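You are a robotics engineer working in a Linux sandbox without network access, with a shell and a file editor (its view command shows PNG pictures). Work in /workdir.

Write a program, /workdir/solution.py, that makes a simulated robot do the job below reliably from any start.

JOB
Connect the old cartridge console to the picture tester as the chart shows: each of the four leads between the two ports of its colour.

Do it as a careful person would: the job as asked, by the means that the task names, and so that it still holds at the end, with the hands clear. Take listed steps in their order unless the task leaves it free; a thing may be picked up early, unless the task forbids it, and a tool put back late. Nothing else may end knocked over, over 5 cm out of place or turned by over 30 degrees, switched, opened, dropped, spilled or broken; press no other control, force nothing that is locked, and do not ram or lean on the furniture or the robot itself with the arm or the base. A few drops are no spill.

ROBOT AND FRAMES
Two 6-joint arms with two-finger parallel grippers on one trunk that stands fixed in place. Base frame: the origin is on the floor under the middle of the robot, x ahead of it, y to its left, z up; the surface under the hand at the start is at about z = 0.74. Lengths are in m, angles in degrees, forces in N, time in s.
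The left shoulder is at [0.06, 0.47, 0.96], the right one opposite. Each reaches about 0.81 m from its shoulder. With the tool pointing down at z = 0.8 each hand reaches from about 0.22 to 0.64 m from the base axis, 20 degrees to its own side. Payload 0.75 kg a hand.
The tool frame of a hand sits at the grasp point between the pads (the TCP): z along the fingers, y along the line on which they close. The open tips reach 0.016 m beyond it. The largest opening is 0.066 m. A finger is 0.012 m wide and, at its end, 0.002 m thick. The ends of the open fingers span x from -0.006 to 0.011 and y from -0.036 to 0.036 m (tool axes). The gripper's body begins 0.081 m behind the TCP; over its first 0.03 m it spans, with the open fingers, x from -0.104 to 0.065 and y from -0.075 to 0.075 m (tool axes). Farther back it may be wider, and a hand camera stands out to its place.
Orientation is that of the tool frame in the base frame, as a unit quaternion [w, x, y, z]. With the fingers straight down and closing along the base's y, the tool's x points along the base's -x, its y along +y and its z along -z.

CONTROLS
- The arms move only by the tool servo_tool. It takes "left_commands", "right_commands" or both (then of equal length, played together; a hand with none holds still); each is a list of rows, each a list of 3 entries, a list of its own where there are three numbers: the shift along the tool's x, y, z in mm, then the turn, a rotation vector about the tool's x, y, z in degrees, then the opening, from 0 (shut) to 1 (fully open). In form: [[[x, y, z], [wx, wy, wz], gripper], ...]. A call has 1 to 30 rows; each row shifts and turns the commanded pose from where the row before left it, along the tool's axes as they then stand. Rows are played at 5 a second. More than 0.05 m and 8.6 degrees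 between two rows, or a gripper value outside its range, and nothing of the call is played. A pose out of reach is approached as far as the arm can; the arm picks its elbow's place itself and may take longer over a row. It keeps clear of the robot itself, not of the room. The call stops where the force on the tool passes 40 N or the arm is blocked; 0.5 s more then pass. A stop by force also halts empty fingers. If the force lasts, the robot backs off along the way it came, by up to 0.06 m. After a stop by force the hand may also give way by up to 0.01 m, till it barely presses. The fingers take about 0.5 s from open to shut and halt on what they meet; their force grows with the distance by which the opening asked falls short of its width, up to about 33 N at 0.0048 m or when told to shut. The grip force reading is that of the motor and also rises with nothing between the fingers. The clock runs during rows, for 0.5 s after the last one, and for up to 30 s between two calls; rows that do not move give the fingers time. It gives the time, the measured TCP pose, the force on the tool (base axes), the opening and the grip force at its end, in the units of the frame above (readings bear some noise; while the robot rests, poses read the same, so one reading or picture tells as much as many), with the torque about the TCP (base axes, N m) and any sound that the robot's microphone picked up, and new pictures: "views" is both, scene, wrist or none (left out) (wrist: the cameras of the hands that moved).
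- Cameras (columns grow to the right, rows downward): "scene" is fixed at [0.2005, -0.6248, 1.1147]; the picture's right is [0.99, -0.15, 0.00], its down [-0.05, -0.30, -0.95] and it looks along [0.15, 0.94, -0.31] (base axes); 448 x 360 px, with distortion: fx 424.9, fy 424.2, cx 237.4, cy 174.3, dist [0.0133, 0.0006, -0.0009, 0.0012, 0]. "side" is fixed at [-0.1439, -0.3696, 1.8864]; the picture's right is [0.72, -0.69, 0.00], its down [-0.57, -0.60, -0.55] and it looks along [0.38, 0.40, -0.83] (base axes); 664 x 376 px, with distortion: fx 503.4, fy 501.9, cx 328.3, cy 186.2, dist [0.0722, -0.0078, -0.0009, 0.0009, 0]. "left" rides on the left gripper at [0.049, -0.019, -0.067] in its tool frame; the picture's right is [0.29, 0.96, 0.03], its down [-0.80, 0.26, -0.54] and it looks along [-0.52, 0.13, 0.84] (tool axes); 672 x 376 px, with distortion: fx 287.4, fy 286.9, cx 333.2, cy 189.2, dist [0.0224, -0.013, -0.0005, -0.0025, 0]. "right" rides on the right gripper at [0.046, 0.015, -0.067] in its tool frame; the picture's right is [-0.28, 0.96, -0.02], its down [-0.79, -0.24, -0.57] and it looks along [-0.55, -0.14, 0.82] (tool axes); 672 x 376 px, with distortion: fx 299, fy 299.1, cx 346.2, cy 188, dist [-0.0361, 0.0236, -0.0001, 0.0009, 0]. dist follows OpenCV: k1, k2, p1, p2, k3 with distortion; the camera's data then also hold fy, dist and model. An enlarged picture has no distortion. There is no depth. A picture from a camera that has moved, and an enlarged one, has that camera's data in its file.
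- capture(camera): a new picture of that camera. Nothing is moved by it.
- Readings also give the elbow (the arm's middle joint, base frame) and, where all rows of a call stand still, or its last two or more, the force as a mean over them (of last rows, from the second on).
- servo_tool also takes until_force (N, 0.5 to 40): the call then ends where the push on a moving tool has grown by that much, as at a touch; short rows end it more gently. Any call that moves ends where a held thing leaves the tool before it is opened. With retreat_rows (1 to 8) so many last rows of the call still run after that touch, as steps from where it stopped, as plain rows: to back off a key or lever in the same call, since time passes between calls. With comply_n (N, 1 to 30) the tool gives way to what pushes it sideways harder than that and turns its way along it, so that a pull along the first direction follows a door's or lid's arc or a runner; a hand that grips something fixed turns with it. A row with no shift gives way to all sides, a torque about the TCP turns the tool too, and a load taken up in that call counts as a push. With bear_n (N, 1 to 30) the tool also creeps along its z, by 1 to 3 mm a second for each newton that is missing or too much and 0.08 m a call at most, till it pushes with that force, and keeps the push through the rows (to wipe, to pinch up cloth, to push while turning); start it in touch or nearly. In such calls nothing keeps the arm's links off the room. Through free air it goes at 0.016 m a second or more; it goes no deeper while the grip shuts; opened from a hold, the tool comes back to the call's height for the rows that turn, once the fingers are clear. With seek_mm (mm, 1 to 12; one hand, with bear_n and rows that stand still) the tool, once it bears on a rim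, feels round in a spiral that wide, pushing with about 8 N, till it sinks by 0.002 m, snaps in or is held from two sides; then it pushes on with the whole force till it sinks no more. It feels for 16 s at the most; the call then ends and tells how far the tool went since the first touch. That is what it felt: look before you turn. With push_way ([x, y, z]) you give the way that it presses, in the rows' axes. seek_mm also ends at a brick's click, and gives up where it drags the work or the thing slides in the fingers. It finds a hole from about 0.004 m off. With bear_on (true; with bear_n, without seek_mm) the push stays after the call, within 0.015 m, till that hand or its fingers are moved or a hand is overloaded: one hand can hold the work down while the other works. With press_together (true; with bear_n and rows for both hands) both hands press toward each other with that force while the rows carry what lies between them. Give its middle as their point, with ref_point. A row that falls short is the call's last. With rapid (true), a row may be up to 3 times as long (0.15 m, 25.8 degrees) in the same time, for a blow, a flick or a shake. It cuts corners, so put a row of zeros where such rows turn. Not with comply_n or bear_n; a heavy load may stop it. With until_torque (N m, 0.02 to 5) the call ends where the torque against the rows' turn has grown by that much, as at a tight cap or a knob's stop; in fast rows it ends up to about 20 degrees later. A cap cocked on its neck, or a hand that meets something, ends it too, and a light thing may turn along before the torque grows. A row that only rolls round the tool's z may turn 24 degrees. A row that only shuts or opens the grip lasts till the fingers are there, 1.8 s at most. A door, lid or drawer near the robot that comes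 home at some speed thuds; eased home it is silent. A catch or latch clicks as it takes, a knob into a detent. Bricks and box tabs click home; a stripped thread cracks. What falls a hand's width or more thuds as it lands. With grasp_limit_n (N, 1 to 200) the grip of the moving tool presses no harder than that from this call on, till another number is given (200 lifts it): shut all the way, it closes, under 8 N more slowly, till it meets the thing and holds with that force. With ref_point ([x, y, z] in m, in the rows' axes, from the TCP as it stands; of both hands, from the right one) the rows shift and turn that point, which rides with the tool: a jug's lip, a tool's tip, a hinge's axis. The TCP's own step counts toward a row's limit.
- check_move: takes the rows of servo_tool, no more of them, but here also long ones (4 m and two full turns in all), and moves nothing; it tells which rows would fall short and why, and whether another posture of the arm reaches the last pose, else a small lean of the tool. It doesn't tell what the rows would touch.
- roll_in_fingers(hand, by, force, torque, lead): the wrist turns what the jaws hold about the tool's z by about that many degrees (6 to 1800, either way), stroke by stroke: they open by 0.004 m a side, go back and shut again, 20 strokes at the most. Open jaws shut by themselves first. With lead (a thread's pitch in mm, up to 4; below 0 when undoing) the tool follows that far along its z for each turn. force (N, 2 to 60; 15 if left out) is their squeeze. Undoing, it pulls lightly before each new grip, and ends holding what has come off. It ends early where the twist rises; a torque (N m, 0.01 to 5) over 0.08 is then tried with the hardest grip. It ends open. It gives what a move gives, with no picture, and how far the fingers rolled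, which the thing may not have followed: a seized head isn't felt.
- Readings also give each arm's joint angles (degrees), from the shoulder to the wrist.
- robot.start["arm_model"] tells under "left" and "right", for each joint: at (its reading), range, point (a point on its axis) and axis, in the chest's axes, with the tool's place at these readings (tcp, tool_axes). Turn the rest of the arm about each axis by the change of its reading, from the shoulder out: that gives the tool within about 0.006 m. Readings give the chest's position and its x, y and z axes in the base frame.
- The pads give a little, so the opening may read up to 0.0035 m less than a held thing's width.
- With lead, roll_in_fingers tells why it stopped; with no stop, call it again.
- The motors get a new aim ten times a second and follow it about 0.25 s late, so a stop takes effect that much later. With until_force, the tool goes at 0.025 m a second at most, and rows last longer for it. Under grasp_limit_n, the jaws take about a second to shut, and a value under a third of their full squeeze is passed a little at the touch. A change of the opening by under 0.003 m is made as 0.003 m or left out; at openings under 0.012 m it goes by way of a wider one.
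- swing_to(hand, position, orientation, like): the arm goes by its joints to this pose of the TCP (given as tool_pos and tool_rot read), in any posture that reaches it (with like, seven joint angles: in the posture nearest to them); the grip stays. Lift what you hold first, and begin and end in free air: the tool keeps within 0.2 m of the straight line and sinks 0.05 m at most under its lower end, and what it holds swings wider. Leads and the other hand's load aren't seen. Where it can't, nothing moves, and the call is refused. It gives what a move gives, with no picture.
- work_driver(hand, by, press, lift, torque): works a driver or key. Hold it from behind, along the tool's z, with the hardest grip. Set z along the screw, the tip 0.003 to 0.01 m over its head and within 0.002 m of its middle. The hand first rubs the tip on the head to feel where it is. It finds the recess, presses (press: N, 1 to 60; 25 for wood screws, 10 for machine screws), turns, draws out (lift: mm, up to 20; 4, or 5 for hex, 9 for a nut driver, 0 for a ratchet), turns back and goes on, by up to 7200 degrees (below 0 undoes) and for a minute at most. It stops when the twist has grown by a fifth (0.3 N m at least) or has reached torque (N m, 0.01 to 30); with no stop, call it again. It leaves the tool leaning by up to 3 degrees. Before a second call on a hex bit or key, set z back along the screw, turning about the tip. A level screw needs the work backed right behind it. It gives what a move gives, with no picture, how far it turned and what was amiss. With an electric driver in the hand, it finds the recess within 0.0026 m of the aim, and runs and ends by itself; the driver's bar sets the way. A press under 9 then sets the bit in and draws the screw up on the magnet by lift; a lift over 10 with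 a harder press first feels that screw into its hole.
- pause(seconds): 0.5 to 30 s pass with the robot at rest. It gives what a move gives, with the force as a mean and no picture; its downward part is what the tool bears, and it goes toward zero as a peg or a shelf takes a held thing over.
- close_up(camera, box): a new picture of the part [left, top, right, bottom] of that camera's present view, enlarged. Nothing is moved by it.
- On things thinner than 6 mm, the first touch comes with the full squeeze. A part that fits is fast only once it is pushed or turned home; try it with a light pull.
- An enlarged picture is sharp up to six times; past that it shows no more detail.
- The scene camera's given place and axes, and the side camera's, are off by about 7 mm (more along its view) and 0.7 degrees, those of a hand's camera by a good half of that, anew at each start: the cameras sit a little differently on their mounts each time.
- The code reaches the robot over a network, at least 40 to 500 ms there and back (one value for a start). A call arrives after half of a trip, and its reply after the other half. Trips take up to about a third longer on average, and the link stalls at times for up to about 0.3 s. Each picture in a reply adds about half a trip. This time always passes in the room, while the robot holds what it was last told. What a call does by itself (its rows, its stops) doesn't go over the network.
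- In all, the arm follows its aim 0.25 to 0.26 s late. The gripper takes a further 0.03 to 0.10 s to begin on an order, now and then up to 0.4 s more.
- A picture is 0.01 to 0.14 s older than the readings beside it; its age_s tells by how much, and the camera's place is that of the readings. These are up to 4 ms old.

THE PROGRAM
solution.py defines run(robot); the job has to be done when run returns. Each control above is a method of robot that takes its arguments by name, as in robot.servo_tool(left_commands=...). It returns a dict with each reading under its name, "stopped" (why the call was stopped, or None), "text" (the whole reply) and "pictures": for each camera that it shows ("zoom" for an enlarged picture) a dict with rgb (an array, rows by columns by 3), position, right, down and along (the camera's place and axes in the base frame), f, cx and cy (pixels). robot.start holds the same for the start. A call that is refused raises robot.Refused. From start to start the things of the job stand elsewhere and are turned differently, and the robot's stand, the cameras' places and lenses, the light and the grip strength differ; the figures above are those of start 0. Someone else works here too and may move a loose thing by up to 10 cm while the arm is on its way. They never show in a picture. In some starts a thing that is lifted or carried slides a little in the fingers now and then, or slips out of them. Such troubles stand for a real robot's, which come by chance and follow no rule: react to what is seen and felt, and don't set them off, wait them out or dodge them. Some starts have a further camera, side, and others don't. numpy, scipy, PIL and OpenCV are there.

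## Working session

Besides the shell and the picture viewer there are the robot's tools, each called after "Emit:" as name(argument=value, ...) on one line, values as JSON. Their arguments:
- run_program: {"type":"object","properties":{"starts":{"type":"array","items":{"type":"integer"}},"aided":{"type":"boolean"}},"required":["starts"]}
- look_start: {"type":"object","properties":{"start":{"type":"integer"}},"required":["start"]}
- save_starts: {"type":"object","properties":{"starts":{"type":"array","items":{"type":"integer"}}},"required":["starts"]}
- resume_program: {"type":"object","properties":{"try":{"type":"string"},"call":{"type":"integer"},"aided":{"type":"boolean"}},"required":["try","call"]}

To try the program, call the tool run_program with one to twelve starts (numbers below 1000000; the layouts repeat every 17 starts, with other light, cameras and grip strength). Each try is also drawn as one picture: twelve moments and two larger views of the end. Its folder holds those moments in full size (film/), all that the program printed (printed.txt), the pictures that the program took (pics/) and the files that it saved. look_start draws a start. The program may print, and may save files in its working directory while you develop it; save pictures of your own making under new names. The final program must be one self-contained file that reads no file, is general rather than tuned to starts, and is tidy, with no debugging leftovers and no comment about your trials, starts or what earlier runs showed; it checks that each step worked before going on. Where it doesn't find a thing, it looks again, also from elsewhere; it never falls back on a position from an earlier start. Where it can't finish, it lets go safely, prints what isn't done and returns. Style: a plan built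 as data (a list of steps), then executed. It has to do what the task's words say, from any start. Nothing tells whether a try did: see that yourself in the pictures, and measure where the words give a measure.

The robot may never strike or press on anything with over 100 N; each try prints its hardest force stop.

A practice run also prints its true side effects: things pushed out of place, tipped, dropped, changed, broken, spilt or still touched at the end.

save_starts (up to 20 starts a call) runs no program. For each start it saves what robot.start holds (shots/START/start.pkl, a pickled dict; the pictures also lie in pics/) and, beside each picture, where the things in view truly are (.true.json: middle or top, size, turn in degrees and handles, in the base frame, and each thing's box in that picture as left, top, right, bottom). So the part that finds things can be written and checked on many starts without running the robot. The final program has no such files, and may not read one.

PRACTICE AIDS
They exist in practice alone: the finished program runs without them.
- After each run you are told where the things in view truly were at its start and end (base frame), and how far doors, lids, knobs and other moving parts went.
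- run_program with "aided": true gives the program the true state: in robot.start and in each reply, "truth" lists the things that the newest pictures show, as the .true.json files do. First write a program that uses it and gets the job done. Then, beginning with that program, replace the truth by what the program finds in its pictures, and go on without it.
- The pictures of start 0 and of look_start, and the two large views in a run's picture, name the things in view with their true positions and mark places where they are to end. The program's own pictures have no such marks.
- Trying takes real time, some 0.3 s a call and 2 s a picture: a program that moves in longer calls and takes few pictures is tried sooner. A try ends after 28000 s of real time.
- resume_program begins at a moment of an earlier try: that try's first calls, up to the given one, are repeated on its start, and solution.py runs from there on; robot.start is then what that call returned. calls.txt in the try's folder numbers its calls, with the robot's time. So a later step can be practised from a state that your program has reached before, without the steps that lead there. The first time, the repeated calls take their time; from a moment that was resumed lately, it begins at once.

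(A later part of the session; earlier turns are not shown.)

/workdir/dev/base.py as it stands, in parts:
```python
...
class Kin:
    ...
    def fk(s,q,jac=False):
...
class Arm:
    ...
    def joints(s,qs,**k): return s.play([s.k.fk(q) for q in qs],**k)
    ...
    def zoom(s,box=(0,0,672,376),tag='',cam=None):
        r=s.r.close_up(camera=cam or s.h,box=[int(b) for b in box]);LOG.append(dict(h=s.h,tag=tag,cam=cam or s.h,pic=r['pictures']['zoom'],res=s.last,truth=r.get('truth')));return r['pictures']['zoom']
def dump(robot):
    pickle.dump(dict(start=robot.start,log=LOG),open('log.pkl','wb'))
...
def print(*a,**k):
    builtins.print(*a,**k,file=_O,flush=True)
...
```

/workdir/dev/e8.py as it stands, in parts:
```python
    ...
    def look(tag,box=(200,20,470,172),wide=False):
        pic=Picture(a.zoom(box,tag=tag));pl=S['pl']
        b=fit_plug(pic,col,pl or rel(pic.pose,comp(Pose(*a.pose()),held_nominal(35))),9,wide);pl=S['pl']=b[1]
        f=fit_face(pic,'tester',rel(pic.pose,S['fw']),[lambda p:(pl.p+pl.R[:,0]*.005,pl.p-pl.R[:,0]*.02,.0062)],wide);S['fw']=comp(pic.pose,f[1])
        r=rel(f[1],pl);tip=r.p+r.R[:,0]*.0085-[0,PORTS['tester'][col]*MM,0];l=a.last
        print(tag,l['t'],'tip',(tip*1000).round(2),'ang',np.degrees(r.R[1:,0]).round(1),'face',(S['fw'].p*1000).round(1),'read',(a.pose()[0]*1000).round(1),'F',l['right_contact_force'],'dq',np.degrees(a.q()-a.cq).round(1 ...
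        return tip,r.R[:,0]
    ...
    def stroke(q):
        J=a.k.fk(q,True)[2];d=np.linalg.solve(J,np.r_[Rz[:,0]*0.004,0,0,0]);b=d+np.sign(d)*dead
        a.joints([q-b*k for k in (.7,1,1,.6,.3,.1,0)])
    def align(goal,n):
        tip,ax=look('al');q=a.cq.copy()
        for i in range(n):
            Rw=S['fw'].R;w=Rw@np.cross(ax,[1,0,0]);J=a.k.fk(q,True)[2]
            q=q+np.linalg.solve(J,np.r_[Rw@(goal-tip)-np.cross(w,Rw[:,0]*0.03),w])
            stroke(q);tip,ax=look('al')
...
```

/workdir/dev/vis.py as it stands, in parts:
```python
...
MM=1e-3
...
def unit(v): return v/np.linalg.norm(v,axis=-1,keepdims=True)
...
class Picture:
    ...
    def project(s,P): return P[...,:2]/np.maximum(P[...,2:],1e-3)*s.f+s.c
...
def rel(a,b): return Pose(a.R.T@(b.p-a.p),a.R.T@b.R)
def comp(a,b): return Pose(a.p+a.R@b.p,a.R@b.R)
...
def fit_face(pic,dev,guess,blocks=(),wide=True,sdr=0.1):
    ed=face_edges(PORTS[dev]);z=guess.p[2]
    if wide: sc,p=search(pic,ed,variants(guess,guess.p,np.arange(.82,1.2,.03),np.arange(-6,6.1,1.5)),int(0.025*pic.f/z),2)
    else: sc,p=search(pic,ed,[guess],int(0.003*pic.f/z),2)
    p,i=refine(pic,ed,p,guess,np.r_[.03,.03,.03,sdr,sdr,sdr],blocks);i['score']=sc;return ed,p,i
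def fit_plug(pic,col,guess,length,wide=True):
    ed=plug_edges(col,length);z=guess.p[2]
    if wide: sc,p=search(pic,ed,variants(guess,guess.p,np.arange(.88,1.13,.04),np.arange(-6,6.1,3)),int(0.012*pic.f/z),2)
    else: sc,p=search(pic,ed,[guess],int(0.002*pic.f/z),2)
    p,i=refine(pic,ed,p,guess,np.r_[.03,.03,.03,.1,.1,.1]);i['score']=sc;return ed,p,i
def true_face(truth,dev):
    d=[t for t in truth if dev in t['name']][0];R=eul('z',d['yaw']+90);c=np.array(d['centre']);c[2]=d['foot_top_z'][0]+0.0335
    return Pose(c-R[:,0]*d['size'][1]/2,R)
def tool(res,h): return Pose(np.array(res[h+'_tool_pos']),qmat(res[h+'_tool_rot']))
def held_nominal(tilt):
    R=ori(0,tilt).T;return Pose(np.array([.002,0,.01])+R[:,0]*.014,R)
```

```bash
cd /workdir && cat dev/vis.py && cat dev/e8.py
```

```text
from collections import namedtuple
from scipy.ndimage import map_coordinates
MM=1e-3
Pose=namedtuple('Pose','p R')
def unit(v): return v/np.linalg.norm(v,axis=-1,keepdims=True)
CHANNEL={'red':(1,-1,0),'yellow':(.5,.5,-1),'white':(.1,.3,.6),'black':(-.4,-.4,-.2)}
PORTS={'tester':{'white':70,'red':30,'yellow':-16,'black':-74},'console':{'black':72,'yellow':12,'white':-28,'red':-68}}
G=dict(ro=8.52,ri=5.38,rb=9.02,body=5.8,barrel=8.5,barrel_black=9.7)
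class Picture:
    def __init__(s,d):
        s.rgb=d['rgb'].astype(np.float32);s.f=d['f'];s.c=np.array([d['cx'],d['cy']])
        s.pose=Pose(np.array(d['position']),Rot.from_matrix(np.c_[d['right'],d['down'],d['along']]).as_matrix());s.cache={}
        s.size=np.array(s.rgb.shape[1::-1])
    def project(s,P): return P[...,:2]/np.maximum(P[...,2:],1e-3)*s.f+s.c
    def inside(s,xy,m=3): return ((xy>m)&(xy<s.size-1-m)).all(-1)
    def slopes(s,colour,sigma):
        if (colour,sigma) not in s.cache:
            v=cv2.GaussianBlur(s.rgb@np.float32(CHANNEL[colour]),(0,0),sigma)
            g=np.stack(np.gradient(v)[::-1]);m=np.hypot(*g);floor=3*np.median(m)
            s.cache[colour,sigma]=g/floor,g/np.hypot(m,floor)
        return s.cache[colour,sigma]
def hidden(P,a,b,r):
    ray=unit(P)[:,None];S=np.linspace(a,b,24)[None]
    return np.linalg.norm(np.cross(ray,S),axis=-1).min(1)<r
def face_edges(ports,G=G):
    t=np.linspace(0,2*np.pi,48,endpoint=False);o=np.c_[0*t,np.cos(t),np.sin(t)];tg=np.c_[0*t,-np.sin(t),np.cos(t)]
    def edges(pose):
        out=[];O=o@pose.R.T;T=tg@pose.R.T
        for c,u in ports.items():
            m=pose.p+pose.R[:,1]*u*MM
            if c=='black': out.append((c,m+O*G['rb']*MM,T,O))
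            else: out.append((c,np.r_[m+O*G['ro']*MM,m+O[::2]*(4.68 if c=='white' else G['ri'])*MM],np.r_[T,T[::2]],np.r_[O,-O[::2]]))
        return out
    return edges
def plug_edges(colour,length,G=G):
    s=np.linspace(1.5,length,20)[:,None]*MM;t=np.radians(np.linspace(-60,60,17))[:,None]
    def edges(pose):
        x=pose.R[:,0];v=-pose.p+x*(pose.p@x);d=np.linalg.norm(v);v=v/d;w=np.cross(x,v);r=G['body']*MM
        P=[];T=[];O=[]
        for sg in(1,-1):
            o=sg*w*np.sqrt(1-(r/d)**2)+v*r/d
            P.append(pose.p-s*x+r*o);T.append(0*s+x);O.append(0*s+o)
        P.append(pose.p+(r-0.4*MM)*(np.cos(t)*v+np.sin(t)*w));T.append(np.cos(t)*w-np.sin(t)*v);O.append(0*t+x)
        return [(colour,np.vstack(P),np.vstack(T),np.vstack(O))]
    return edges
def outline(pic,P,T,O):
    xy=pic.project(P);t=unit(pic.project(P+T*1e-4)-xy);n=np.c_[t[:,1],-t[:,0]]
    return xy,n*np.sign(np.sum(n*(pic.project(P+O*1e-4)-xy),1))[:,None]
def score_map(pic,colour,xy,n,reach,sigma):
    pad=2*reach+2;U=np.pad(pic.slopes(colour,sigma)[1],((0,0),(pad,pad),(pad,pad)));S=np.zeros((2*reach+1,)*2,np.float32)
    ok=pic.inside(xy,-reach)
    for (x,y),(a,b) in zip(np.rint(xy[ok]).astype(int)+pad-reach,n[ok]):
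        w=U[:,y:y+2*reach+1,x:x+2*reach+1];S-=a*w[0]+b*w[1]
    return S
def search(pic,edges,poses,reach,sigma=2,blocks=()):
    best=(-1e9,None)
    for pose in poses:
        S=0;N=0;Z=[]
        for c,P,T,O in edges(pose):
            xy,n=outline(pic,P,T,O);S=S+score_map(pic,c,xy,n,reach,sigma);N+=len(xy);Z.append(P[:,2])
        y,x=np.unravel_index(S.argmax(),S.shape)
        if S[y,x]/N>best[0]: best=S[y,x]/N,Pose(pose.p+np.array([x-reach,y-reach,0])*np.concatenate(Z).mean()/pic.f,pose.R)
    return best
def moved(pose,x): return Pose(pose.p+x[:3],cv2.Rodrigues(np.array(x[3:6]))[0]@pose.R)
def find_edges(pic,colour,xy,n,reach,sigma):
    s=np.arange(-reach-.5,reach+.51,.5);q=xy[:,None]+s[None,:,None]*n[:,None];g=pic.slopes(colour,sigma)[0]
    gx,gy=(cv2.remap(k,q[...,0].astype(np.float32),q[...,1].astype(np.float32),cv2.INTER_CUBIC) for k in g)
    v=-(gx*n[:,:1]+gy*n[:,1:]);pk=(v[:,1:-1]>=v[:,:-2])&(v[:,1:-1]>v[:,2:])&(v>0.85*np.hypot(gx,gy))[:,1:-1]
    sc=v[:,1:-1]*pk*np.exp(-.5*(s[1:-1]/reach)**2);j=sc.argmax(1)+1;i=np.arange(len(v))
    a,b,c=v[i,j-1],v[i,j],v[i,j+1];off=s[j]+.25*(a-c)/np.minimum(a-2*b+c,-1e-6)
    w=np.clip(b-.6,0,1)*(sc.max(1)>0)*pic.inside(xy)
    return xy+np.where(w>0,off,0)[:,None]*n,w
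def refine(pic,edges,pose,prior,sd,blocks=(),steps=((6,2),(4,1.5),(2.5,1),(2,1))):
    for reach,sigma in steps:
        Q=[];N=[];W=[];V=[]
        for c,P,T,O in edges(pose):
            xy,n=outline(pic,P,T,O);q,w=find_edges(pic,c,xy,n,reach,sigma);v=pic.inside(xy)
            for b in blocks: v&=~hidden(P,*b(pose))
            Q.append(q);N.append(n);W.append(w*v);V.append(v)
        Q,N,W,V=map(np.concatenate,(Q,N,W,V))
        def res(p): return np.r_[np.sum((pic.project(np.vstack([e[1] for e in edges(p)]))-Q)*N,1),np.r_[p.p-prior.p,rv(p.R@prior.R.T)]/sd]
        for it in range(4):
            r=res(pose);J=np.array([(res(moved(pose,d))-r)/1e-6 for d in np.eye(6)*1e-6]).T
            w=np.r_[W/(1+(r[:-6]/(reach/(1+it)))**2)**2,np.ones(6)];H=J.T@(J*w[:,None])
            pose=moved(pose,-np.linalg.solve(H,J.T@(r*w)))
    r=res(pose)[:-6];good=(W>0.3)&(abs(r)<1)
    return pose,dict(frac=good.sum()/max(1,V.sum()),n=good.sum(),rms=np.sqrt(np.mean(r[good]**2)) if good.any() else 9,Q=Q,N=N,good=good,V=V,cov=np.linalg.inv(H))
def draw(pic,items):
    im=cv2.cvtColor(pic.rgb.astype(np.uint8),cv2.COLOR_RGB2BGR)
    for edges,pose,info in items:
        xy=pic.project(np.vstack([e[1] for e in edges(pose)]))
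        for (x,y),g,v in zip(xy,info['good'],info['V']):
            if v: cv2.circle(im,(int(x*16),int(y*16)),12,(0,255,0) if g else (255,0,255),-1,cv2.LINE_AA,4)
    return im
def rel(a,b): return Pose(a.R.T@(b.p-a.p),a.R.T@b.R)
def comp(a,b): return Pose(a.p+a.R@b.p,a.R@b.R)
def variants(pose,pivot,scales,turns):
    ax=unit(pivot);return [Pose(pivot*k+rot(ax*np.radians(t))@(pose.p-pivot),rot(ax*np.radians(t))@pose.R) for k in scales for t in turns]
def fit_face(pic,dev,guess,blocks=(),wide=True,sdr=0.1):
    ed=face_edges(PORTS[dev]);z=guess.p[2]
    if wide: sc,p=search(pic,ed,variants(guess,guess.p,np.arange(.82,1.2,.03),np.arange(-6,6.1,1.5)),int(0.025*pic.f/z),2)
    else: sc,p=search(pic,ed,[guess],int(0.003*pic.f/z),2)
    p,i=refine(pic,ed,p,guess,np.r_[.03,.03,.03,sdr,sdr,sdr],blocks);i['score']=sc;return ed,p,i
def fit_plug(pic,col,guess,length,wide=True):
    ed=plug_edges(col,length);z=guess.p[2]
    if wide: sc,p=search(pic,ed,variants(guess,guess.p,np.arange(.88,1.13,.04),np.arange(-6,6.1,3)),int(0.012*pic.f/z),2)
    else: sc,p=search(pic,ed,[guess],int(0.002*pic.f/z),2)
    p,i=refine(pic,ed,p,guess,np.r_[.03,.03,.03,.1,.1,.1]);i['score']=sc;return ed,p,i
def true_face(truth,dev):
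    d=[t for t in truth if dev in t['name']][0];R=eul('z',d['yaw']+90);c=np.array(d['centre']);c[2]=d['foot_top_z'][0]+0.0335
    return Pose(c-R[:,0]*d['size'][1]/2,R)
def tool(res,h): return Pose(np.array(res[h+'_tool_pos']),qmat(res[h+'_tool_rot']))
def held_nominal(tilt):
    R=ori(0,tilt).T;return Pose(np.array([.002,0,.01])+R[:,0]*.014,R)
def plug(a,col):
    return min([t for t in a.last['truth'] if t['name']==col+' plug'],key=lambda t:t['centre'][1])
def pick(a,col,tilt,base):
    pl=plug(a,col);yaw=(pl['yaw']+90)%180-180;R=ori(yaw,tilt,0,base);c=np.array(pl['centre']);d=eul('z',yaw)[:,0]
    a.g=0.4
    c=c-R@[0.002,0,0.01]-0.005*d
    a.line(c+[0,0,0.15],R);a.line(c+[0,0,0.03],R);settle(a,c+[0,0,0.03],R)
    for i in range(14):
        a.line(a.cp-[0,0,0.004],a.cR)
        if a.last['right_contact_force'][2]>7:break
    a.g=0;a.line(a.cp+[0,0,.002],a.cR)
    a.line(a.cp+[0,0,0.07],a.cR,step=0.015)
def run(robot):
  try:
    a=Arm(robot,'right');col='yellow';rng=np.random.default_rng(0)
    pick(a,col,35,REV)
    F=true_face(a.last['truth'],'tester');Rz=F.R;port=F.p+Rz@[0,PORTS['tester'][col]*MM,0]
    R=Rz@ori(0,35);p=port+Rz@[-0.045,0,0.015]
    a.line(p+[0,0,0.02],R);a.line(p,R);settle(a,p,R)
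    S=dict(fw=F,pl=None)
    def look(tag,box=(200,20,470,172),wide=False):
        pic=Picture(a.zoom(box,tag=tag));pl=S['pl']
        b=fit_plug(pic,col,pl or rel(pic.pose,comp(Pose(*a.pose()),held_nominal(35))),9,wide);pl=S['pl']=b[1]
        f=fit_face(pic,'tester',rel(pic.pose,S['fw']),[lambda p:(pl.p+pl.R[:,0]*.005,pl.p-pl.R[:,0]*.02,.0062)],wide);S['fw']=comp(pic.pose,f[1])
        r=rel(f[1],pl);tip=r.p+r.R[:,0]*.0085-[0,PORTS['tester'][col]*MM,0];l=a.last
        print(tag,l['t'],'tip',(tip*1000).round(2),'ang',np.degrees(r.R[1:,0]).round(1),'face',(S['fw'].p*1000).round(1),'read',(a.pose()[0]*1000).round(1),'F',l['right_contact_force'],'dq',np.degrees(a.q()-a.cq).round(1),'true',(Rz.T@(plug(a,col)['centre']-port)*1000).round(0),round(f[2]['frac'],2),round(b[2]['frac'],2))
        return tip,r.R[:,0]
    tip,ax=look('first',(0,0,672,376),True)
    dead=np.radians([.6,2,1.5,1,1,1.2])
    def stroke(q):
        J=a.k.fk(q,True)[2];d=np.linalg.solve(J,np.r_[Rz[:,0]*0.004,0,0,0]);b=d+np.sign(d)*dead
        a.joints([q-b*k for k in (.7,1,1,.6,.3,.1,0)])
    def align(goal,n):
        tip,ax=look('al');q=a.cq.copy()
        for i in range(n):
            Rw=S['fw'].R;w=Rw@np.cross(ax,[1,0,0]);J=a.k.fk(q,True)[2]
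            q=q+np.linalg.solve(J,np.r_[Rw@(goal-tip)-np.cross(w,Rw[:,0]*0.03),w])
            stroke(q);tip,ax=look('al')
    align(np.array([-.008,0,0]),1)
    align(np.array([-.002,0,0]),6)
    for i in range(22):
        a.line(a.cp+S['fw'].R@[0.0015,0,0],a.cR);look('push')
        if a.last['stopped'] or 'click' in a.last['text']:break
    for i in range(16):
        a.line(a.cp-S['fw'].R@[0.003,0,0],a.cR);look('pull')
  finally: dump(robot)
```

```bash
cd /workdir && cat runs/010_start1/out.txt | cut -c1-230 | head -40; cat runs/010_start1/calls.txt | head -40
```

```text
first 18.9 tip [-15.83  -9.19   1.24] ang [-3.9 -0.7] face [485.1 -63.7 779.5] read [439.1 -87.8 793.1] F [0.0, 0.8, 1.1] dq [ 0.1 -0.4 -0.5  0.3 -0.  -0.1] true [-40.  -4.   3.] 0.88 1.0
al 18.9 tip [-16.39  -9.81   4.47] ang [-3.8  0.6] face [485.3 -63.6 779.1] read [439.1 -87.8 793.1] F [0.0, 0.8, 1.1] dq [ 0.1 -0.4 -0.5  0.3 -0.  -0.1] true [-40.  -4.   3.] 0.69 1.0
al 22.4 tip [-10.75  -2.94  -3.19] ang [0.1 0. ] face [484.9 -63.7 778.7] read [444.1 -83.8 785. ] F [-2.4, -2.9, 0.5] dq [ 0.2 -0.5  0.5 -0.1 -0.2  0.3] true [-34.   0.  -4.] 0.68 1.0
al 22.4 tip [-10.73  -2.92  -3.2 ] ang [0.1 0. ] face [484.9 -63.7 778.6] read [444.1 -83.8 785. ] F [-2.4, -2.9, 0.5] dq [ 0.2 -0.5  0.5 -0.1 -0.2  0.3] true [-34.   0.  -4.] 0.68 1.0
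al 24.9 tip [-1.67  0.48  0.79] ang [0.5 0. ] face [485.2 -64.9 778.4] read [452.8 -80.6 788.9] F [-2.5, -2.8, 0.6] dq [ 0.  -0.6  0.6  0.2 -0.3  0.1] true [-26.   3.  -0.] 0.72 1.0
al 27.1 tip [-2.03  1.25 -0.07] ang [0.1 0.1] face [485.1 -64.9 779. ] read [452.2 -79.5 788.2] F [-3.1, -3.2, 1.1] dq [ 0.2 -0.5  0.3  0.1 -0.  -0.2] true [-26.   4.  -1.] 0.7 1.0
al 29.4 tip [-2.03  0.67  0.67] ang [ 0.1 -0.1] face [485.  -64.7 778.6] read [452.6 -80.4 788.7] F [-2.4, -4.3, 1.3] dq [ 0.1 -0.5  0.2  0.3 -0.1 -0.4] true [-26.   3.  -0.] 0.71 1.0
al 31.7 tip [-1.87 -1.06 -0.05] ang [-0.3  0. ] face [484.9 -64.9 778.5] read [452.8 -81.8 788. ] F [-2.5, -3.7, 1.4] dq [ 0.1 -0.6  0.4  0.2 -0.3 -0.1] true [-26.   2.  -1.] 0.76 1.0
al 34.1 tip [-1.74  0.49 -0.82] ang [-0.1  0. ] face [485.  -64.8 778.7] read [452.9 -80.3 787.3] F [-2.1, -3.4, 1.4] dq [ 0.1 -0.3  0.   0.3  0.  -0.3] true [-26.   3.  -2.] 0.72 1.0
al 36.4 tip [-1.51 -0.58 -0.24] ang [-0.2  0.1] face [484.7 -65.  778.7] read [452.8 -81.3 788. ] F [-2.3, -3.2, 0.8] dq [ 0.1 -0.4  0.3 -0.1 -0.2  0.4] true [-25.   2.  -1.] 0.74 1.0
push 37.4 tip [-0.54  0.41 -0.27] ang [0.  0.2] face [485.1 -65.  778.6] read [453.9 -80.6 788. ] F [-2.5, -3.9, 1.3] dq [ 0.2 -0.4  0.3 -0.2 -0.3  0.2] true [-24.   3.  -1.] 0.8 1.0
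push 38.5 tip [-0.01  0.63  0.42] ang [-0.1  0.2] face [485.2 -64.9 778.7] read [454.7 -80.1 788.4] F [-5.4, -4.9, 3.3] dq [ 0.4 -0.4  0.3 -0.4  0.   0.7] true [-24.   3.  -1.] 0.8 1.0
push 39.7 tip [-0.01  0.63  0.49] ang [-0.4  0.2] face [485.2 -65.  778.5] read [454.8 -80.  788.4] F [-6.7, -5.8, 3.9] dq [ 0.4 -0.5  0.4  0.   0.1  0.4] true [-24.   3.  -1.] 0.8 1.0
push 40.8 tip [0.   0.68 0.38] ang [-0.5  0. ] face [485.3 -65.  778.5] read [454.8 -79.8 788.4] F [-7.6, -7.7, 4.7] dq [ 0.5 -0.6  0.6  0.1  0.   0.8] true [-24.   4.  -1.] 0.8 1.0
push 41.8 tip [0.02 0.77 0.32] ang [-1.   0.2] face [485.3 -64.9 778.5] read [454.8 -79.6 788.3] F [-10.5, -9.1, 5.8] dq [ 0.6 -0.7  0.8  0.3  0.1  0.9] true [-24.   4.  -1.] 0.8 1.0
push 42.9 tip [-0.08  1.02  0.35] ang [-1.6  1.5] face [485.  -65.  778.4] read [454.7 -78.9 787.5] F [-12.6, -10.2, 7.3] dq [ 0.8 -0.6  0.8  0.3  0.3  1.1] true [-24.   4.  -1.] 0.79 1.0
push 44.0 tip [-0.11  1.17  0.32] ang [-1.9  2.4] face [485.  -65.1 778.4] read [454.7 -78.6 787. ] F [-15.6, -10.5, 7.6] dq [ 1.  -0.6  0.8  0.4  0.5  1.3] true [-24.   5.  -2.] 0.79 1.0
push 45.0 tip [-0.09  1.21  0.31] ang [-1.9  2.6] face [485.1 -64.7 778.5] read [454.8 -78.5 787. ] F [-15.8, -12.2, 7.8] dq [ 1.1 -0.7  0.9  0.5  0.7  1.3] true [-24.   5.  -2.] 0.77 1.0
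push 46.1 tip [-0.17  1.4   0.22] ang [-2.4  3.8] face [485.4 -64.7 778.4] read [455.1 -78.2 786.3] F [-18.0, -12.9, 9.1] dq [ 1.2 -0.6  1.   0.6  0.7  1.5] true [-24.   5.  -2.] 0.77 1.0
push 47.3 tip [-0.22  1.52  0.19] ang [-2.6  4.6] face [485.4 -64.8 778.4] read [455.1 -77.9 785.9] F [-18.6, -14.3, 9.4] dq [ 1.4 -0.7  1.2  0.7  0.7  1.7] true [-24.   5.  -3.] 0.79 1.0
push 48.4 tip [-0.24  1.58  0.14] ang [-2.8  5.2] face [485.4 -64.6 778.3] read [455.2 -77.7 785.2] F [-19.8, -16.1, 11.1] dq [ 1.5 -0.7  1.3  0.8  0.8  1.8] true [-24.   5.  -3.] 0.79 1.0
push 49.5 tip [-0.5   2.09  0.14] ang [-3.3 10. ] face [485.1 -64.6 778.4] read [455.7 -76.8 782.9] F [-19.1, -14.3, 7.6] dq [ 1.6 -0.4  1.1  1.   0.9  1.4] true [-24.   6.  -5.] 0.78 1.0
push 50.6 tip [-0.48  2.1   0.19] ang [-3.3 10.6] face [485.1 -64.6 778.4] read [455.7 -76.8 782.9] F [-19.5, -15.4, 9.3] dq [ 1.7 -0.5  1.3  1.   0.9  1.6] true [-24.   6.  -5.] 0.78 1.0
push 51.7 tip [-0.46  4.4  -0.7 ] ang [-2.8 10.7] face [485.1 -64.3 778.5] read [455.5 -74.9 782. ] F [-20.6, -13.8, 7.4] dq [ 1.9 -0.4  1.4  0.9  0.7  1.7] true [-24.   8.  -6.] 0.7 1.0
push 52.8 tip [-0.5   5.05 -0.91] ang [-2.7 10.8] face [485.1 -64.5 778.4] read [455.5 -74.1 781.6] F [-20.7, -13.6, 6.7] dq [ 2.1 -0.4  1.4  1.1  0.8  1.7] true [-24.   9.  -7.] 0.68 1.0
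push 53.8 tip [-0.47  5.63 -1.51] ang [-2.6 10.5] face [485.2 -64.5 778.6] read [455.6 -73.6 781.2] F [-24.1, -15.6, 7.8] dq [ 2.2 -0.4  1.4  1.2  1.   1.7] true [-24.   9.  -7.] 0.68 1.0
push 54.9 tip [-0.49  6.13 -1.59] ang [-2.7 10.7] face [485.2 -64.4 778.3] read [455.6 -73.3 780.5] F [-23.9, -15.3, 8.0] dq [ 2.3 -0.4  1.6  1.2  1.   1.9] true [-24.  10.  -7.] 0.69 1.0
push 55.9 tip [-0.49  6.93 -2.16] ang [-2.9 10.8] face [485.5 -64.3 778.4] read [455.7 -72.3 780.2] F [-26.1, -16.3, 8.4] dq [ 2.5 -0.4  1.6  1.4  1.   2.1] true [-24.  11.  -8.] 0.67 1.0
push 57.0 tip [-0.51  7.73 -2.87] ang [-2.8 11.3] face [485.4 -64.4 778.5] read [455.7 -71.4 779.2] F [-25.8, -16.4, 9.5] dq [ 2.6 -0.3  1.6  1.4  1.1  2.1] true [-24.  12.  -9.] 0.66 1.0
push 58.1 tip [-0.55  8.61 -3.52] ang [-1.9 12.2] face [486.4 -63.5 778.8] read [456.7 -70.2 778.2] F [-22.1, -13.9, 5.3] dq [ 2.7 -0.2  1.5  1.4  1.1  1.6] true [-23.  13. -10.] 0.65 1.0
push 59.1 tip [-0.54  9.28 -3.81] ang [-1.6 12.7] face [487.  -63.  778.8] read [457.7 -68.9 777.9] F [-22.5, -13.8, 5.2] dq [ 2.8 -0.1  1.4  1.4  1.   1.5] true [-22.  14. -10.] 0.64 1.0
push 60.2 tip [-0.55  9.94 -4.13] ang [-0.8 12.9] face [487.8 -62.4 778.9] read [458.2 -68.  777.2] F [-22.3, -12.6, 4.8] dq [ 2.9 -0.   1.5  1.2  0.9  1.6] true [-21.  15. -10.] 0.63 1.0
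pull 61.2 tip [-0.55 10.47 -4.18] ang [-0.4 12.9] face [487.8 -62.5 778.9] read [458.2 -67.7 777.2] F [-16.6, -6.8, 0.4] dq [2.7 0.3 0.8 1.6 0.9 0.6] true [-21.  16. -11.] 0.63 1.0
pull 62.3 tip [-0.56 10.87 -4.18] ang [-0.5 13. ] face [487.7 -62.4 778.9] read [458.4 -67.3 777.2] F [-13.3, -2.8, 0.7] dq [2.5 0.6 0.1 1.8 1.  0.4] true [-21.  16. -11.] 0.64 1.0
pull 63.4 tip [-0.61 11.21 -4.3 ] ang [-0.  13.7] face [488.1 -62.5 779.1] read [458.4 -67.2 776.8] F [-11.8, -0.6, 4.7] dq [ 2.3  0.9 -0.1  1.2  0.6  0.2] true [-21.  16. -11.] 0.64 1.0
pull 64.4 tip [-0.62 11.46 -4.63] ang [ 0.5 13.8] face [487.8 -62.4 779.2] read [458.3 -67.1 776.5] F [-6.6, 3.0, 1.6] dq [ 2.1  1.2 -0.5  0.9  0.3 -0.2] true [-21.  16. -11.] 0.64 1.0
pull 65.5 tip [-0.66 11.46 -4.74] ang [ 1.2 14. ] face [487.8 -62.3 779.3] read [458.2 -67.5 776.3] F [-0.5, 6.8, -1.4] dq [ 1.8  1.4 -0.8  0.9  0.1 -0.9] true [-21.  16. -12.] 0.64 1.0
pull 66.6 tip [-0.7   7.64 -4.76] ang [ 0.9 14. ] face [487.7 -62.3 778.9] read [458.3 -71.1 776.3] F [1.0, 5.5, -2.6] dq [ 1.3  1.3 -0.6  0.6 -0.1 -0.8] true [-21.  13. -12.] 0.68 1.0
pull 67.7 tip [-0.73  4.34 -4.68] ang [ 0.6 14. ] face [487.5 -62.4 778.9] read [458.4 -74.1 776.3] F [0.7, 5.2, -2.1] dq [ 1.   1.4 -0.7  0.5  0.1 -0.6] true [-21.  10. -12.] 0.76 1.0
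pull 68.7 tip [-0.77  0.01 -4.59] ang [ 0.1 13.9] face [487.2 -62.2 778.6] read [458.2 -78.1 776.4] F [2.0, 4.1, -3.6] dq [ 0.5  1.3 -0.6  0.4  0.1 -0.2] true [-21.   6. -12.] 0.69 1.0
1 3.5 s servo_tool
2 4.9 s servo_tool
3 5.7 s servo_tool
4 6.6 s servo_tool
5 7.5 s servo_tool
6 8.2 s servo_tool
7 9.1 s servo_tool
8 9.9 s servo_tool
9 10.7 s servo_tool
10 11.5 s servo_tool
11 13.1 s servo_tool
12 16.5 s servo_tool
13 17.3 s servo_tool
14 18.1 s servo_tool
15 18.9 s servo_tool
16 19.0 s close_up
17 20.2 s close_up
18 22.4 s servo_tool
19 22.5 s close_up
20 22.7 s close_up
21 24.9 s servo_tool
22 25.0 s close_up
23 27.1 s servo_tool
24 27.2 s close_up
25 29.4 s servo_tool
26 29.5 s close_up
27 31.7 s servo_tool
28 31.9 s close_up
29 34.1 s servo_tool
30 34.2 s close_up
31 36.4 s servo_tool
32 36.5 s close_up
33 37.4 s servo_tool
34 37.5 s close_up
35 38.5 s servo_tool
36 38.6 s close_up
37 39.7 s servo_tool
38 39.9 s close_up
39 40.8 s servo_tool
40 40.9 s close_up
```

```bash
cd /workdir && python3 - <<'E'
s=open('dev/e8.py').read()
i=s.index("    align(np.array([-.002,0,0]),6)")
s=s[:i]+'''    align(np.array([-.003,0,0]),3)
    def scene(tag):
        d=robot.start['pictures']['scene'];v=port-d['position'];u=np.array([v@d['right'],v@d['down']])/(v@d['along'])*d['f']+[d['cx'],d['cy']]
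        a.zoom((u[0]-37,u[1]-30,u[0]+37,u[1]+30),tag,'scene')
    scene('sc')
    q0=a.cq.copy();J=a.k.fk(q0,True)[2];Rw=S['fw'].R
    for z in np.arange(-3,3.1,.5):
      for y in (-1,0):
        g=np.array([0.001,y*MM,z*MM])
        q=q0+np.linalg.solve(J,np.r_[Rw@g,0,0,0]);stroke(q)
        d=np.linalg.solve(J,np.r_[Rw[:,0]*.001,0,0,0])
        a.joints([q+d*k for k in (1,2,3,4,5)]);tip,ax=look('touch %.1f %.1f'%(y,z))
        if tip[0]>0.0006:
            scene('sc');
            for k in range(6,24,2):
                a.joints([q+d*k]);look('push')
            scene('sc');return
        a.joints([q-d*k for k in (0,6,12)])
  finally: dump(robot)
'''
open('dev/e9.py','w').write(s)
E
cat dev/base.py dev/vis.py dev/e9.py > solution.py
```

```text
(no output)
```

Emit:
run_program(starts=[1], aided=true)

```text
start 1: the program ran to its end; ended at 162 s after 130 calls; force stops 0; side effects: av video tester plug is still touched; picture: runs/011_start1/film.png
truly, at the start (base frame, m): red lead middle [0.337, 0.176, 0.748]; red plug middle [0.361, 0.457, 0.75], turned -6.0 degrees; red plug middle [0.308, -0.104, 0.75], turned -5.0 degrees; black lead middle [0.334, 0.035, 0.748]; black plug middle [0.38, 0.313, 0.75], turned -19.0 degrees; black plug middle [0.307, -0.247, 0.75], turned -5.0 degrees; yellow lead middle [0.406, 0.172, 0.747]; yellow plug middle [0.426, 0.455, 0.75], turned -4.0 degrees; yellow plug middle [0.387, -0.111, 0.75], turned -4.0 degrees; white lead middle [0.454, 0.149, 0.747]; white plug middle [0.485, 0.431, 0.75], turned -6.0 degrees; white plug middle [0.423, -0.133, 0.75], turned -6.0 degrees; picture tester middle [0.535, -0.07, 0.786], turned -89.0 degrees; old cartridge console middle [0.546, 0.247, 0.791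], turned -87.0 degrees
truly, at the end (base frame, m): red lead middle [0.337, 0.176, 0.748]; red plug middle [0.361, 0.457, 0.75], turned -6.0 degrees; red plug middle [0.308, -0.104, 0.75], turned -5.0 degrees; black lead middle [0.334, 0.035, 0.748]; black plug middle [0.38, 0.313, 0.75], turned -19.0 degrees; black plug middle [0.307, -0.247, 0.75], turned -5.0 degrees; yellow lead middle [0.404, 0.151, 0.75]; yellow plug middle [0.425, 0.433, 0.75], turned -4.0 degrees; yellow plug middle [0.452, -0.084, 0.773], turned 88.0 degrees; white lead middle [0.454, 0.149, 0.747]; white plug middle [0.485, 0.431, 0.75], turned -6.0 degrees; white plug middle [0.423, -0.133, 0.75], turned -6.0 degrees; picture tester middle [0.535, -0.07, 0.786], turned -89.0 degrees; wiring chart middle [0.728, 0.09, 0.888], turned -92.0 degrees; video board leaflet middle [0.593, -0.136, 0.536], turned -2.0 degrees; old cartridge console middle [0.546, 0.247, 0.791], turned -87.0 degrees
```

```bash
cd /workdir && cat runs/011_start1/out.txt | cut -c1-230 | sed 's/face \[[^]]*\]//; s/dq \[[^]]*\]//'; python3 - <<'E'
import pickle,cv2,numpy as np
L=pickle.load(open('/workdir/runs/011_start1/log.pkl','rb'))['log']
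P=[l for l in L if 'pic' in l]
sc=[l for l in P if l['tag']=='sc'][0]['pic']['rgb']
t=[l for l in P if l['tag'].startswith('touch 0.0 0.0')][0]['pic']['rgb']
print(sc.shape,t.shape)
sc=cv2.resize(sc,None,fx=378/sc.shape[0],fy=378/sc.shape[0])
cv2.imwrite('/workdir/v/a.png',np.hstack([sc,t])[...,::-1])
E
```

```text
first 18.1 tip [-14.42  -8.28   2.13] ang [-3.9 -0.4]  read [439.3 -86.9 793.6] F [-1.1, -0.2, 0.6]  true [-38.  -3.   4.] 0.88 1.0
al 18.1 tip [-15.    -9.02   5.57] ang [-4.3  1.4]  read [439.3 -86.9 793.6] F [-1.1, -0.2, 0.6]  true [-38.  -3.   4.] 0.68 1.0
al 21.5 tip [-10.29  -2.98  -2.74] ang [0.  0.2]  read [443.3 -83.9 785.1] F [-1.9, -3.1, 0.7]  true [-34.   0.  -4.] 0.68 1.0
al 21.5 tip [-10.3   -2.98  -2.69] ang [0.  0.2]  read [443.3 -83.9 785.1] F [-1.9, -3.1, 0.7]  true [-34.   0.  -4.] 0.68 1.0
al 23.9 tip [-3.13  1.06  0.63] ang [-0.1  0. ]  read [449.9 -79.9 788.3] F [-2.7, -3.0, 1.5]  true [-27.   4.  -0.] 0.71 1.0
al 26.2 tip [-3.01  0.61  0.23] ang [-0.1 -0.2]  read [450.1 -80.6 788.3] F [-2.1, -3.3, 1.2]  true [-27.   3.  -0.] 0.71 1.0
al 28.4 tip [-2.52 -0.22  0.11] ang [ 0. -0.]  read [450.6 -81.4 787.8] F [-1.5, -2.9, 0.7]  true [-26.   2.  -1.] 0.75 1.0
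touch -1.0 -3.0 32.5 tip [ 0.    1.03 -3.59] ang [ 0.1 -0.1]  read [453.  -80.2 784. ] F [-5.8, -3.1, 1.4]  true [-24.   4.  -5.] 0.82 1.0
touch 0.0 -3.0 37.5 tip [-0.01  2.74 -3.95] ang [0.6 0.1]  read [453.3 -78.7 783.4] F [-4.1, -4.2, 0.8]  true [-24.   5.  -5.] 0.79 1.0
touch -1.0 -2.5 42.7 tip [-0.02  1.6  -2.85] ang [0.4 0.1]  read [453.1 -79.7 784.7] F [-5.6, -4.1, 1.0]  true [-24.   4.  -4.] 0.81 1.0
touch 0.0 -2.5 47.9 tip [-0.02  1.89 -2.77] ang [0.4 0.3]  read [453.1 -79.5 784.5] F [-4.9, -5.2, 1.1]  true [-24.   4.  -4.] 0.81 1.0
touch -1.0 -2.0 53.1 tip [-0.    1.32 -1.93] ang [ 0.5 -0.2]  read [453.  -80.1 785.9] F [-6.2, -4.7, 1.8]  true [-24.   4.  -3.] 0.83 1.0
touch 0.0 -2.0 58.2 tip [0.03 0.53 0.17] ang [-0.3  0.4]  read [453.4 -80.4 787.6] F [-9.8, -7.2, 6.8]  true [-24.   3.  -1.] 0.81 1.0
touch -1.0 -1.5 63.4 tip [-0.    0.37  0.26] ang [-0.1  0.3]  read [453.3 -80.7 787.6] F [-7.8, -6.9, 4.7]  true [-24.   3.  -1.] 0.84 1.0
touch 0.0 -1.5 68.5 tip [-0.01  1.03  0.56] ang [-0.1  0.3]  read [453.5 -80.  787.8] F [-10.1, -8.9, 6.5]  true [-24.   4.  -1.] 0.81 1.0
touch -1.0 -1.0 73.6 tip [0.02 0.53 0.41] ang [-0.   0.1]  read [453.3 -80.7 787.7] F [-8.0, -6.9, 4.8]  true [-24.   3.  -1.] 0.82 1.0
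touch 0.0 -1.0 78.7 tip [-0.01  0.77  0.47] ang [-0.4  0.4]  read [453.2 -80.1 787.8] F [-9.7, -7.0, 5.3]  true [-24.   4.  -1.] 0.81 1.0
touch -1.0 -0.5 83.8 tip [0.01 1.42 0.78] ang [0.1 0.3]  read [453.3 -79.8 788.2] F [-8.5, -7.7, 3.8]  true [-24.   4.  -0.] 0.77 1.0
touch 0.0 -0.5 89.0 tip [0.01 1.57 0.88] ang [-0.1  0.5]  read [453.3 -79.4 788.2] F [-9.6, -7.7, 5.6]  true [-24.   4.  -0.] 0.77 1.0
touch -1.0 0.0 94.0 tip [0.03 2.09 1.65] ang [0.4 0.2]  read [453.3 -79.4 789. ] F [-8.6, -7.1, 4.0]  true [-24.   5.  -0.] 0.74 1.0
touch 0.0 0.0 99.3 tip [-0.    2.46  2.12] ang [-0.3  0.5]  read [453.4 -78.3 789.4] F [-10.1, -8.8, 6.7]  true [-24.   5.   1.] 0.71 1.0
touch -1.0 0.5 104.3 tip [0.08 0.95 2.21] ang [0.1 0.4]  read [453.5 -80.3 789.5] F [-9.1, -7.6, 4.1]  true [-24.   4.   1.] 0.78 1.0
touch 0.0 0.5 109.4 tip [-0.2   2.55  3.46] ang [-0.4  0.6]  read [453.2 -78.3 789.8] F [-9.9, -8.1, 4.8]  true [-24.   5.   1.] 0.7 1.0
touch -1.0 1.0 114.7 tip [-0.23  2.59  3.93] ang [-0.4  0.4]  read [453.2 -78.5 790. ] F [-10.3, -7.6, 5.0]  true [-24.   5.   1.] 0.69 1.0
touch 0.0 1.0 119.7 tip [-0.25  2.61  3.99] ang [-0.4  0.6]  read [453.1 -78.5 789.8] F [-8.6, -10.1, 4.9]  true [-24.   5.   1.] 0.69 1.0
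touch -1.0 1.5 124.8 tip [-0.25  2.65  4.1 ] ang [-0.4 -0.1]  read [453.5 -78.2 790.5] F [-9.3, -8.8, 4.3]  true [-24.   6.   2.] 0.7 1.0
touch 0.0 1.5 130.0 tip [-0.26  2.67  4.19] ang [-0.6 -0.4]  read [453.4 -78.3 790.6] F [-10.2, -8.9, 3.9]  true [-24.   6.   2.] 0.7 1.0
touch -1.0 2.0 135.1 tip [-0.3   2.72  4.64] ang [-0.2 -0.3]  read [453.3 -78.5 791. ] F [-9.2, -7.8, 4.4]  true [-24.   5.   2.] 0.7 1.0
touch 0.0 2.0 140.1 tip [-0.19  6.97  4.24] ang [ 0.2 -0.2]  read [453.3 -74.6 791.1] F [-8.2, -6.3, 2.4]  true [-24.  10.   2.] 0.7 1.0
touch -1.0 2.5 145.2 tip [-0.22  5.95  5.19] ang [ 0.4 -0.3]  read [453.2 -75.7 792. ] F [-7.2, -4.5, 2.2]  true [-24.   8.   3.] 0.71 1.0
touch 0.0 2.5 150.2 tip [-0.18  6.78  4.61] ang [ 0.4 -0.1]  read [453.1 -74.9 791.3] F [-7.4, -4.6, 2.9]  true [-24.   9.   3.] 0.69 1.0
touch -1.0 3.0 155.3 tip [-0.22  6.37  5.69] ang [ 0.4 -0.2]  read [453.2 -75.5 792.5] F [-7.2, -6.1, 2.0]  true [-24.   9.   4.] 0.71 1.0
touch 0.0 3.0 160.4 tip [-0.16  7.52  5.38] ang [ 0.5 -0.1]  read [453.3 -74.1 792.1] F [-9.0, -5.7, 2.1]  true [-24.  10.   4.] 0.69 1.0
(358, 448, 3) (378, 672, 3)
```

View /workdir/v/a.png

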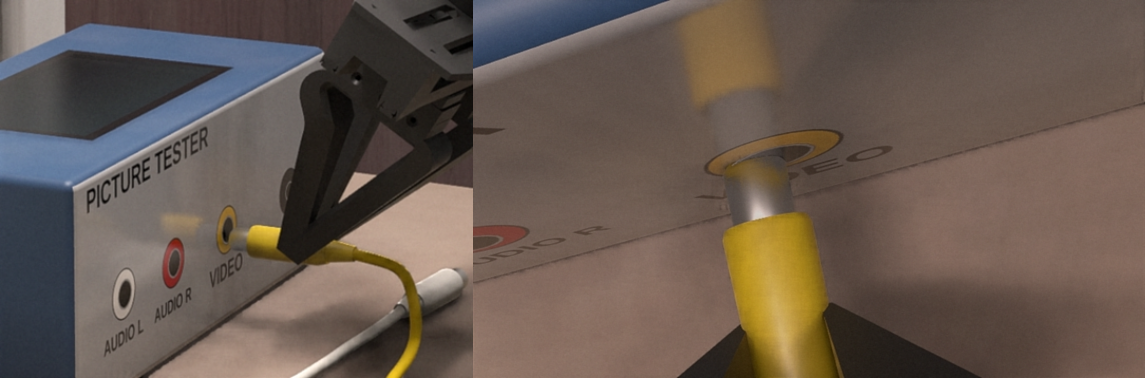

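```bash
cd /workdir && python3 - <<'E'
import pickle,cv2,numpy as np
L=pickle.load(open('/workdir/runs/011_start1/log.pkl','rb'))['log']
P=[l for l in L if 'pic' in l]
ims=[]
for tg in ['touch -1.0 -3.0','touch -1.0 -2.0','touch -1.0 -1.5','touch -1.0 0.5','touch -1.0 2.0','touch -1.0 3.0']:
    t=[l for l in P if l['tag'].startswith(tg)][0]['pic']['rgb']
    ims.append(cv2.resize(t[70:250,200:400],None,fx=2.5,fy=2.5,interpolation=cv2.INTER_CUBIC))
sc=[l for l in P if l['tag']=='sc'][0]['pic']['rgb']
cv2.imwrite('/workdir/v/a.png',np.vstack([np.hstack(ims[:3]),np.hstack(ims[3:])])[...,::-1])
E
```

```text
(no output)
```

View /workdir/v/a.png

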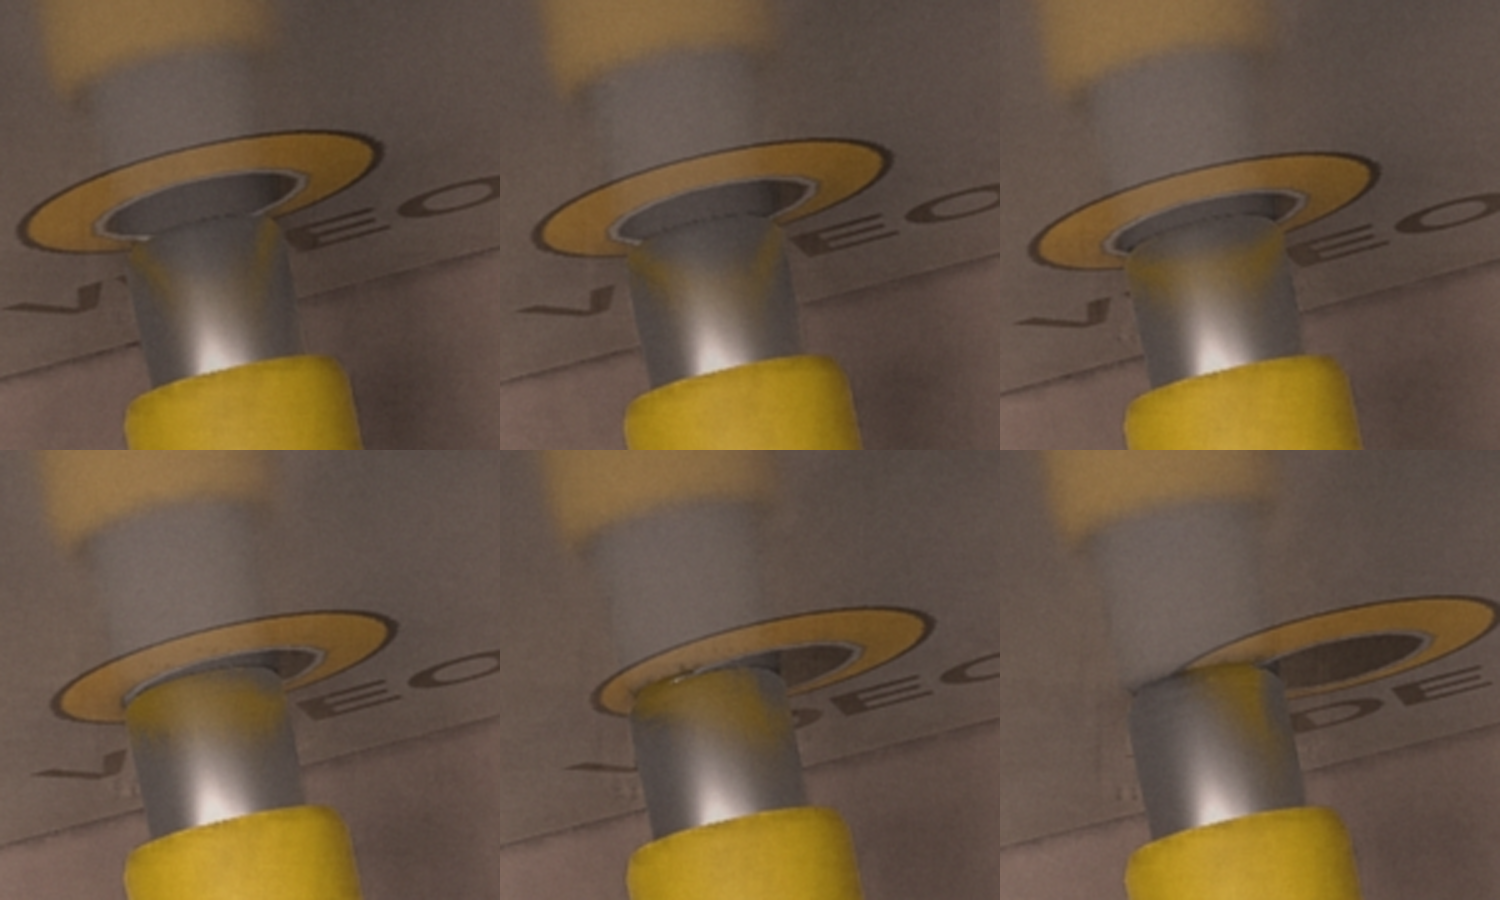

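```bash
cd /workdir && cat > an5.py <<'E'
__name__='__main__'
exec(open('dev/base.py').read().split('import builtins')[0]);exec(open('dev/vis.py').read())
D=pickle.load(open('/workdir/runs/011_start1/log.pkl','rb'));L=D['log']
P=[l for l in L if 'pic' in l and l['cam']=='right']
fw=true_face(D['start']['truth'],'tester');pl=None;ims=[]
for i,l in enumerate(P):
    pic=Picture(l['pic']);wide=i==0
    b=fit_plug(pic,'yellow',pl or rel(pic.pose,comp(tool(l['res'],'right'),held_nominal(35))),9,wide);pl=b[1]
    f=fit_face(pic,'tester',rel(pic.pose,fw),[lambda p:(pl.p+pl.R[:,0]*.005,pl.p-pl.R[:,0]*.02,.0062)],wide);fw=comp(pic.pose,f[1])
    if l['tag'] in ['touch -1.0 -3.0','touch -1.0 -1.5','touch -1.0 0.5','touch -1.0 2.0','touch -1.0 3.0'] or i==1:
        im=cv2.resize(l['pic']['rgb'][70:250,200:400],None,fx=2.5,fy=2.5,interpolation=cv2.INTER_CUBIC)
        t=np.linspace(0,2*np.pi,40)[:,None]
        for Lb,c in((7.5,(255,0,0)),(8.5,(0,255,0))):
            Q=pl.p+pl.R[:,0]*Lb*MM+4.1*MM*(np.cos(t)*pl.R[:,1]+np.sin(t)*pl.R[:,2])
            for x,y in (pic.project(Q)-[200,70]+.5)*2.5-.5: cv2.circle(im,(int(x*16),int(y*16)),16,c,-1,cv2.LINE_AA,4)
        ims.append(im);print(l['tag'],pl.p*1000,np.linalg.norm(pl.p),np.degrees(np.arcsin(unit(pl.p)@f[1].R[:,0])),pic.f)
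cv2.imwrite('/workdir/v/a.png',np.vstack([np.hstack(ims[:3]),np.hstack(ims[3:])])[...,::-1])
E
python3 an5.py
```

```text
al [  0.1905 -27.5895  98.1898] 0.10199241726712877 10.843611385744122 767.8
touch -1.0 -3.0 [  0.1232 -27.5611  98.1498] 0.10194611063292142 8.431241731293731 767.8
touch -1.0 -1.5 [  0.1085 -27.546   98.1644] 0.10195610817705358 8.797948772097461 767.8
touch -1.0 0.5 [  0.1042 -27.5156  98.0493] 0.10183708295411131 8.521184307686683 767.8
touch -1.0 2.0 [  0.2131 -27.5539  98.392 ] 0.10217749311745258 8.482731714362929 767.8
touch -1.0 3.0 [  0.1378 -27.5192  98.3786] 0.10215515595265792 8.515871827195571 767.8
```

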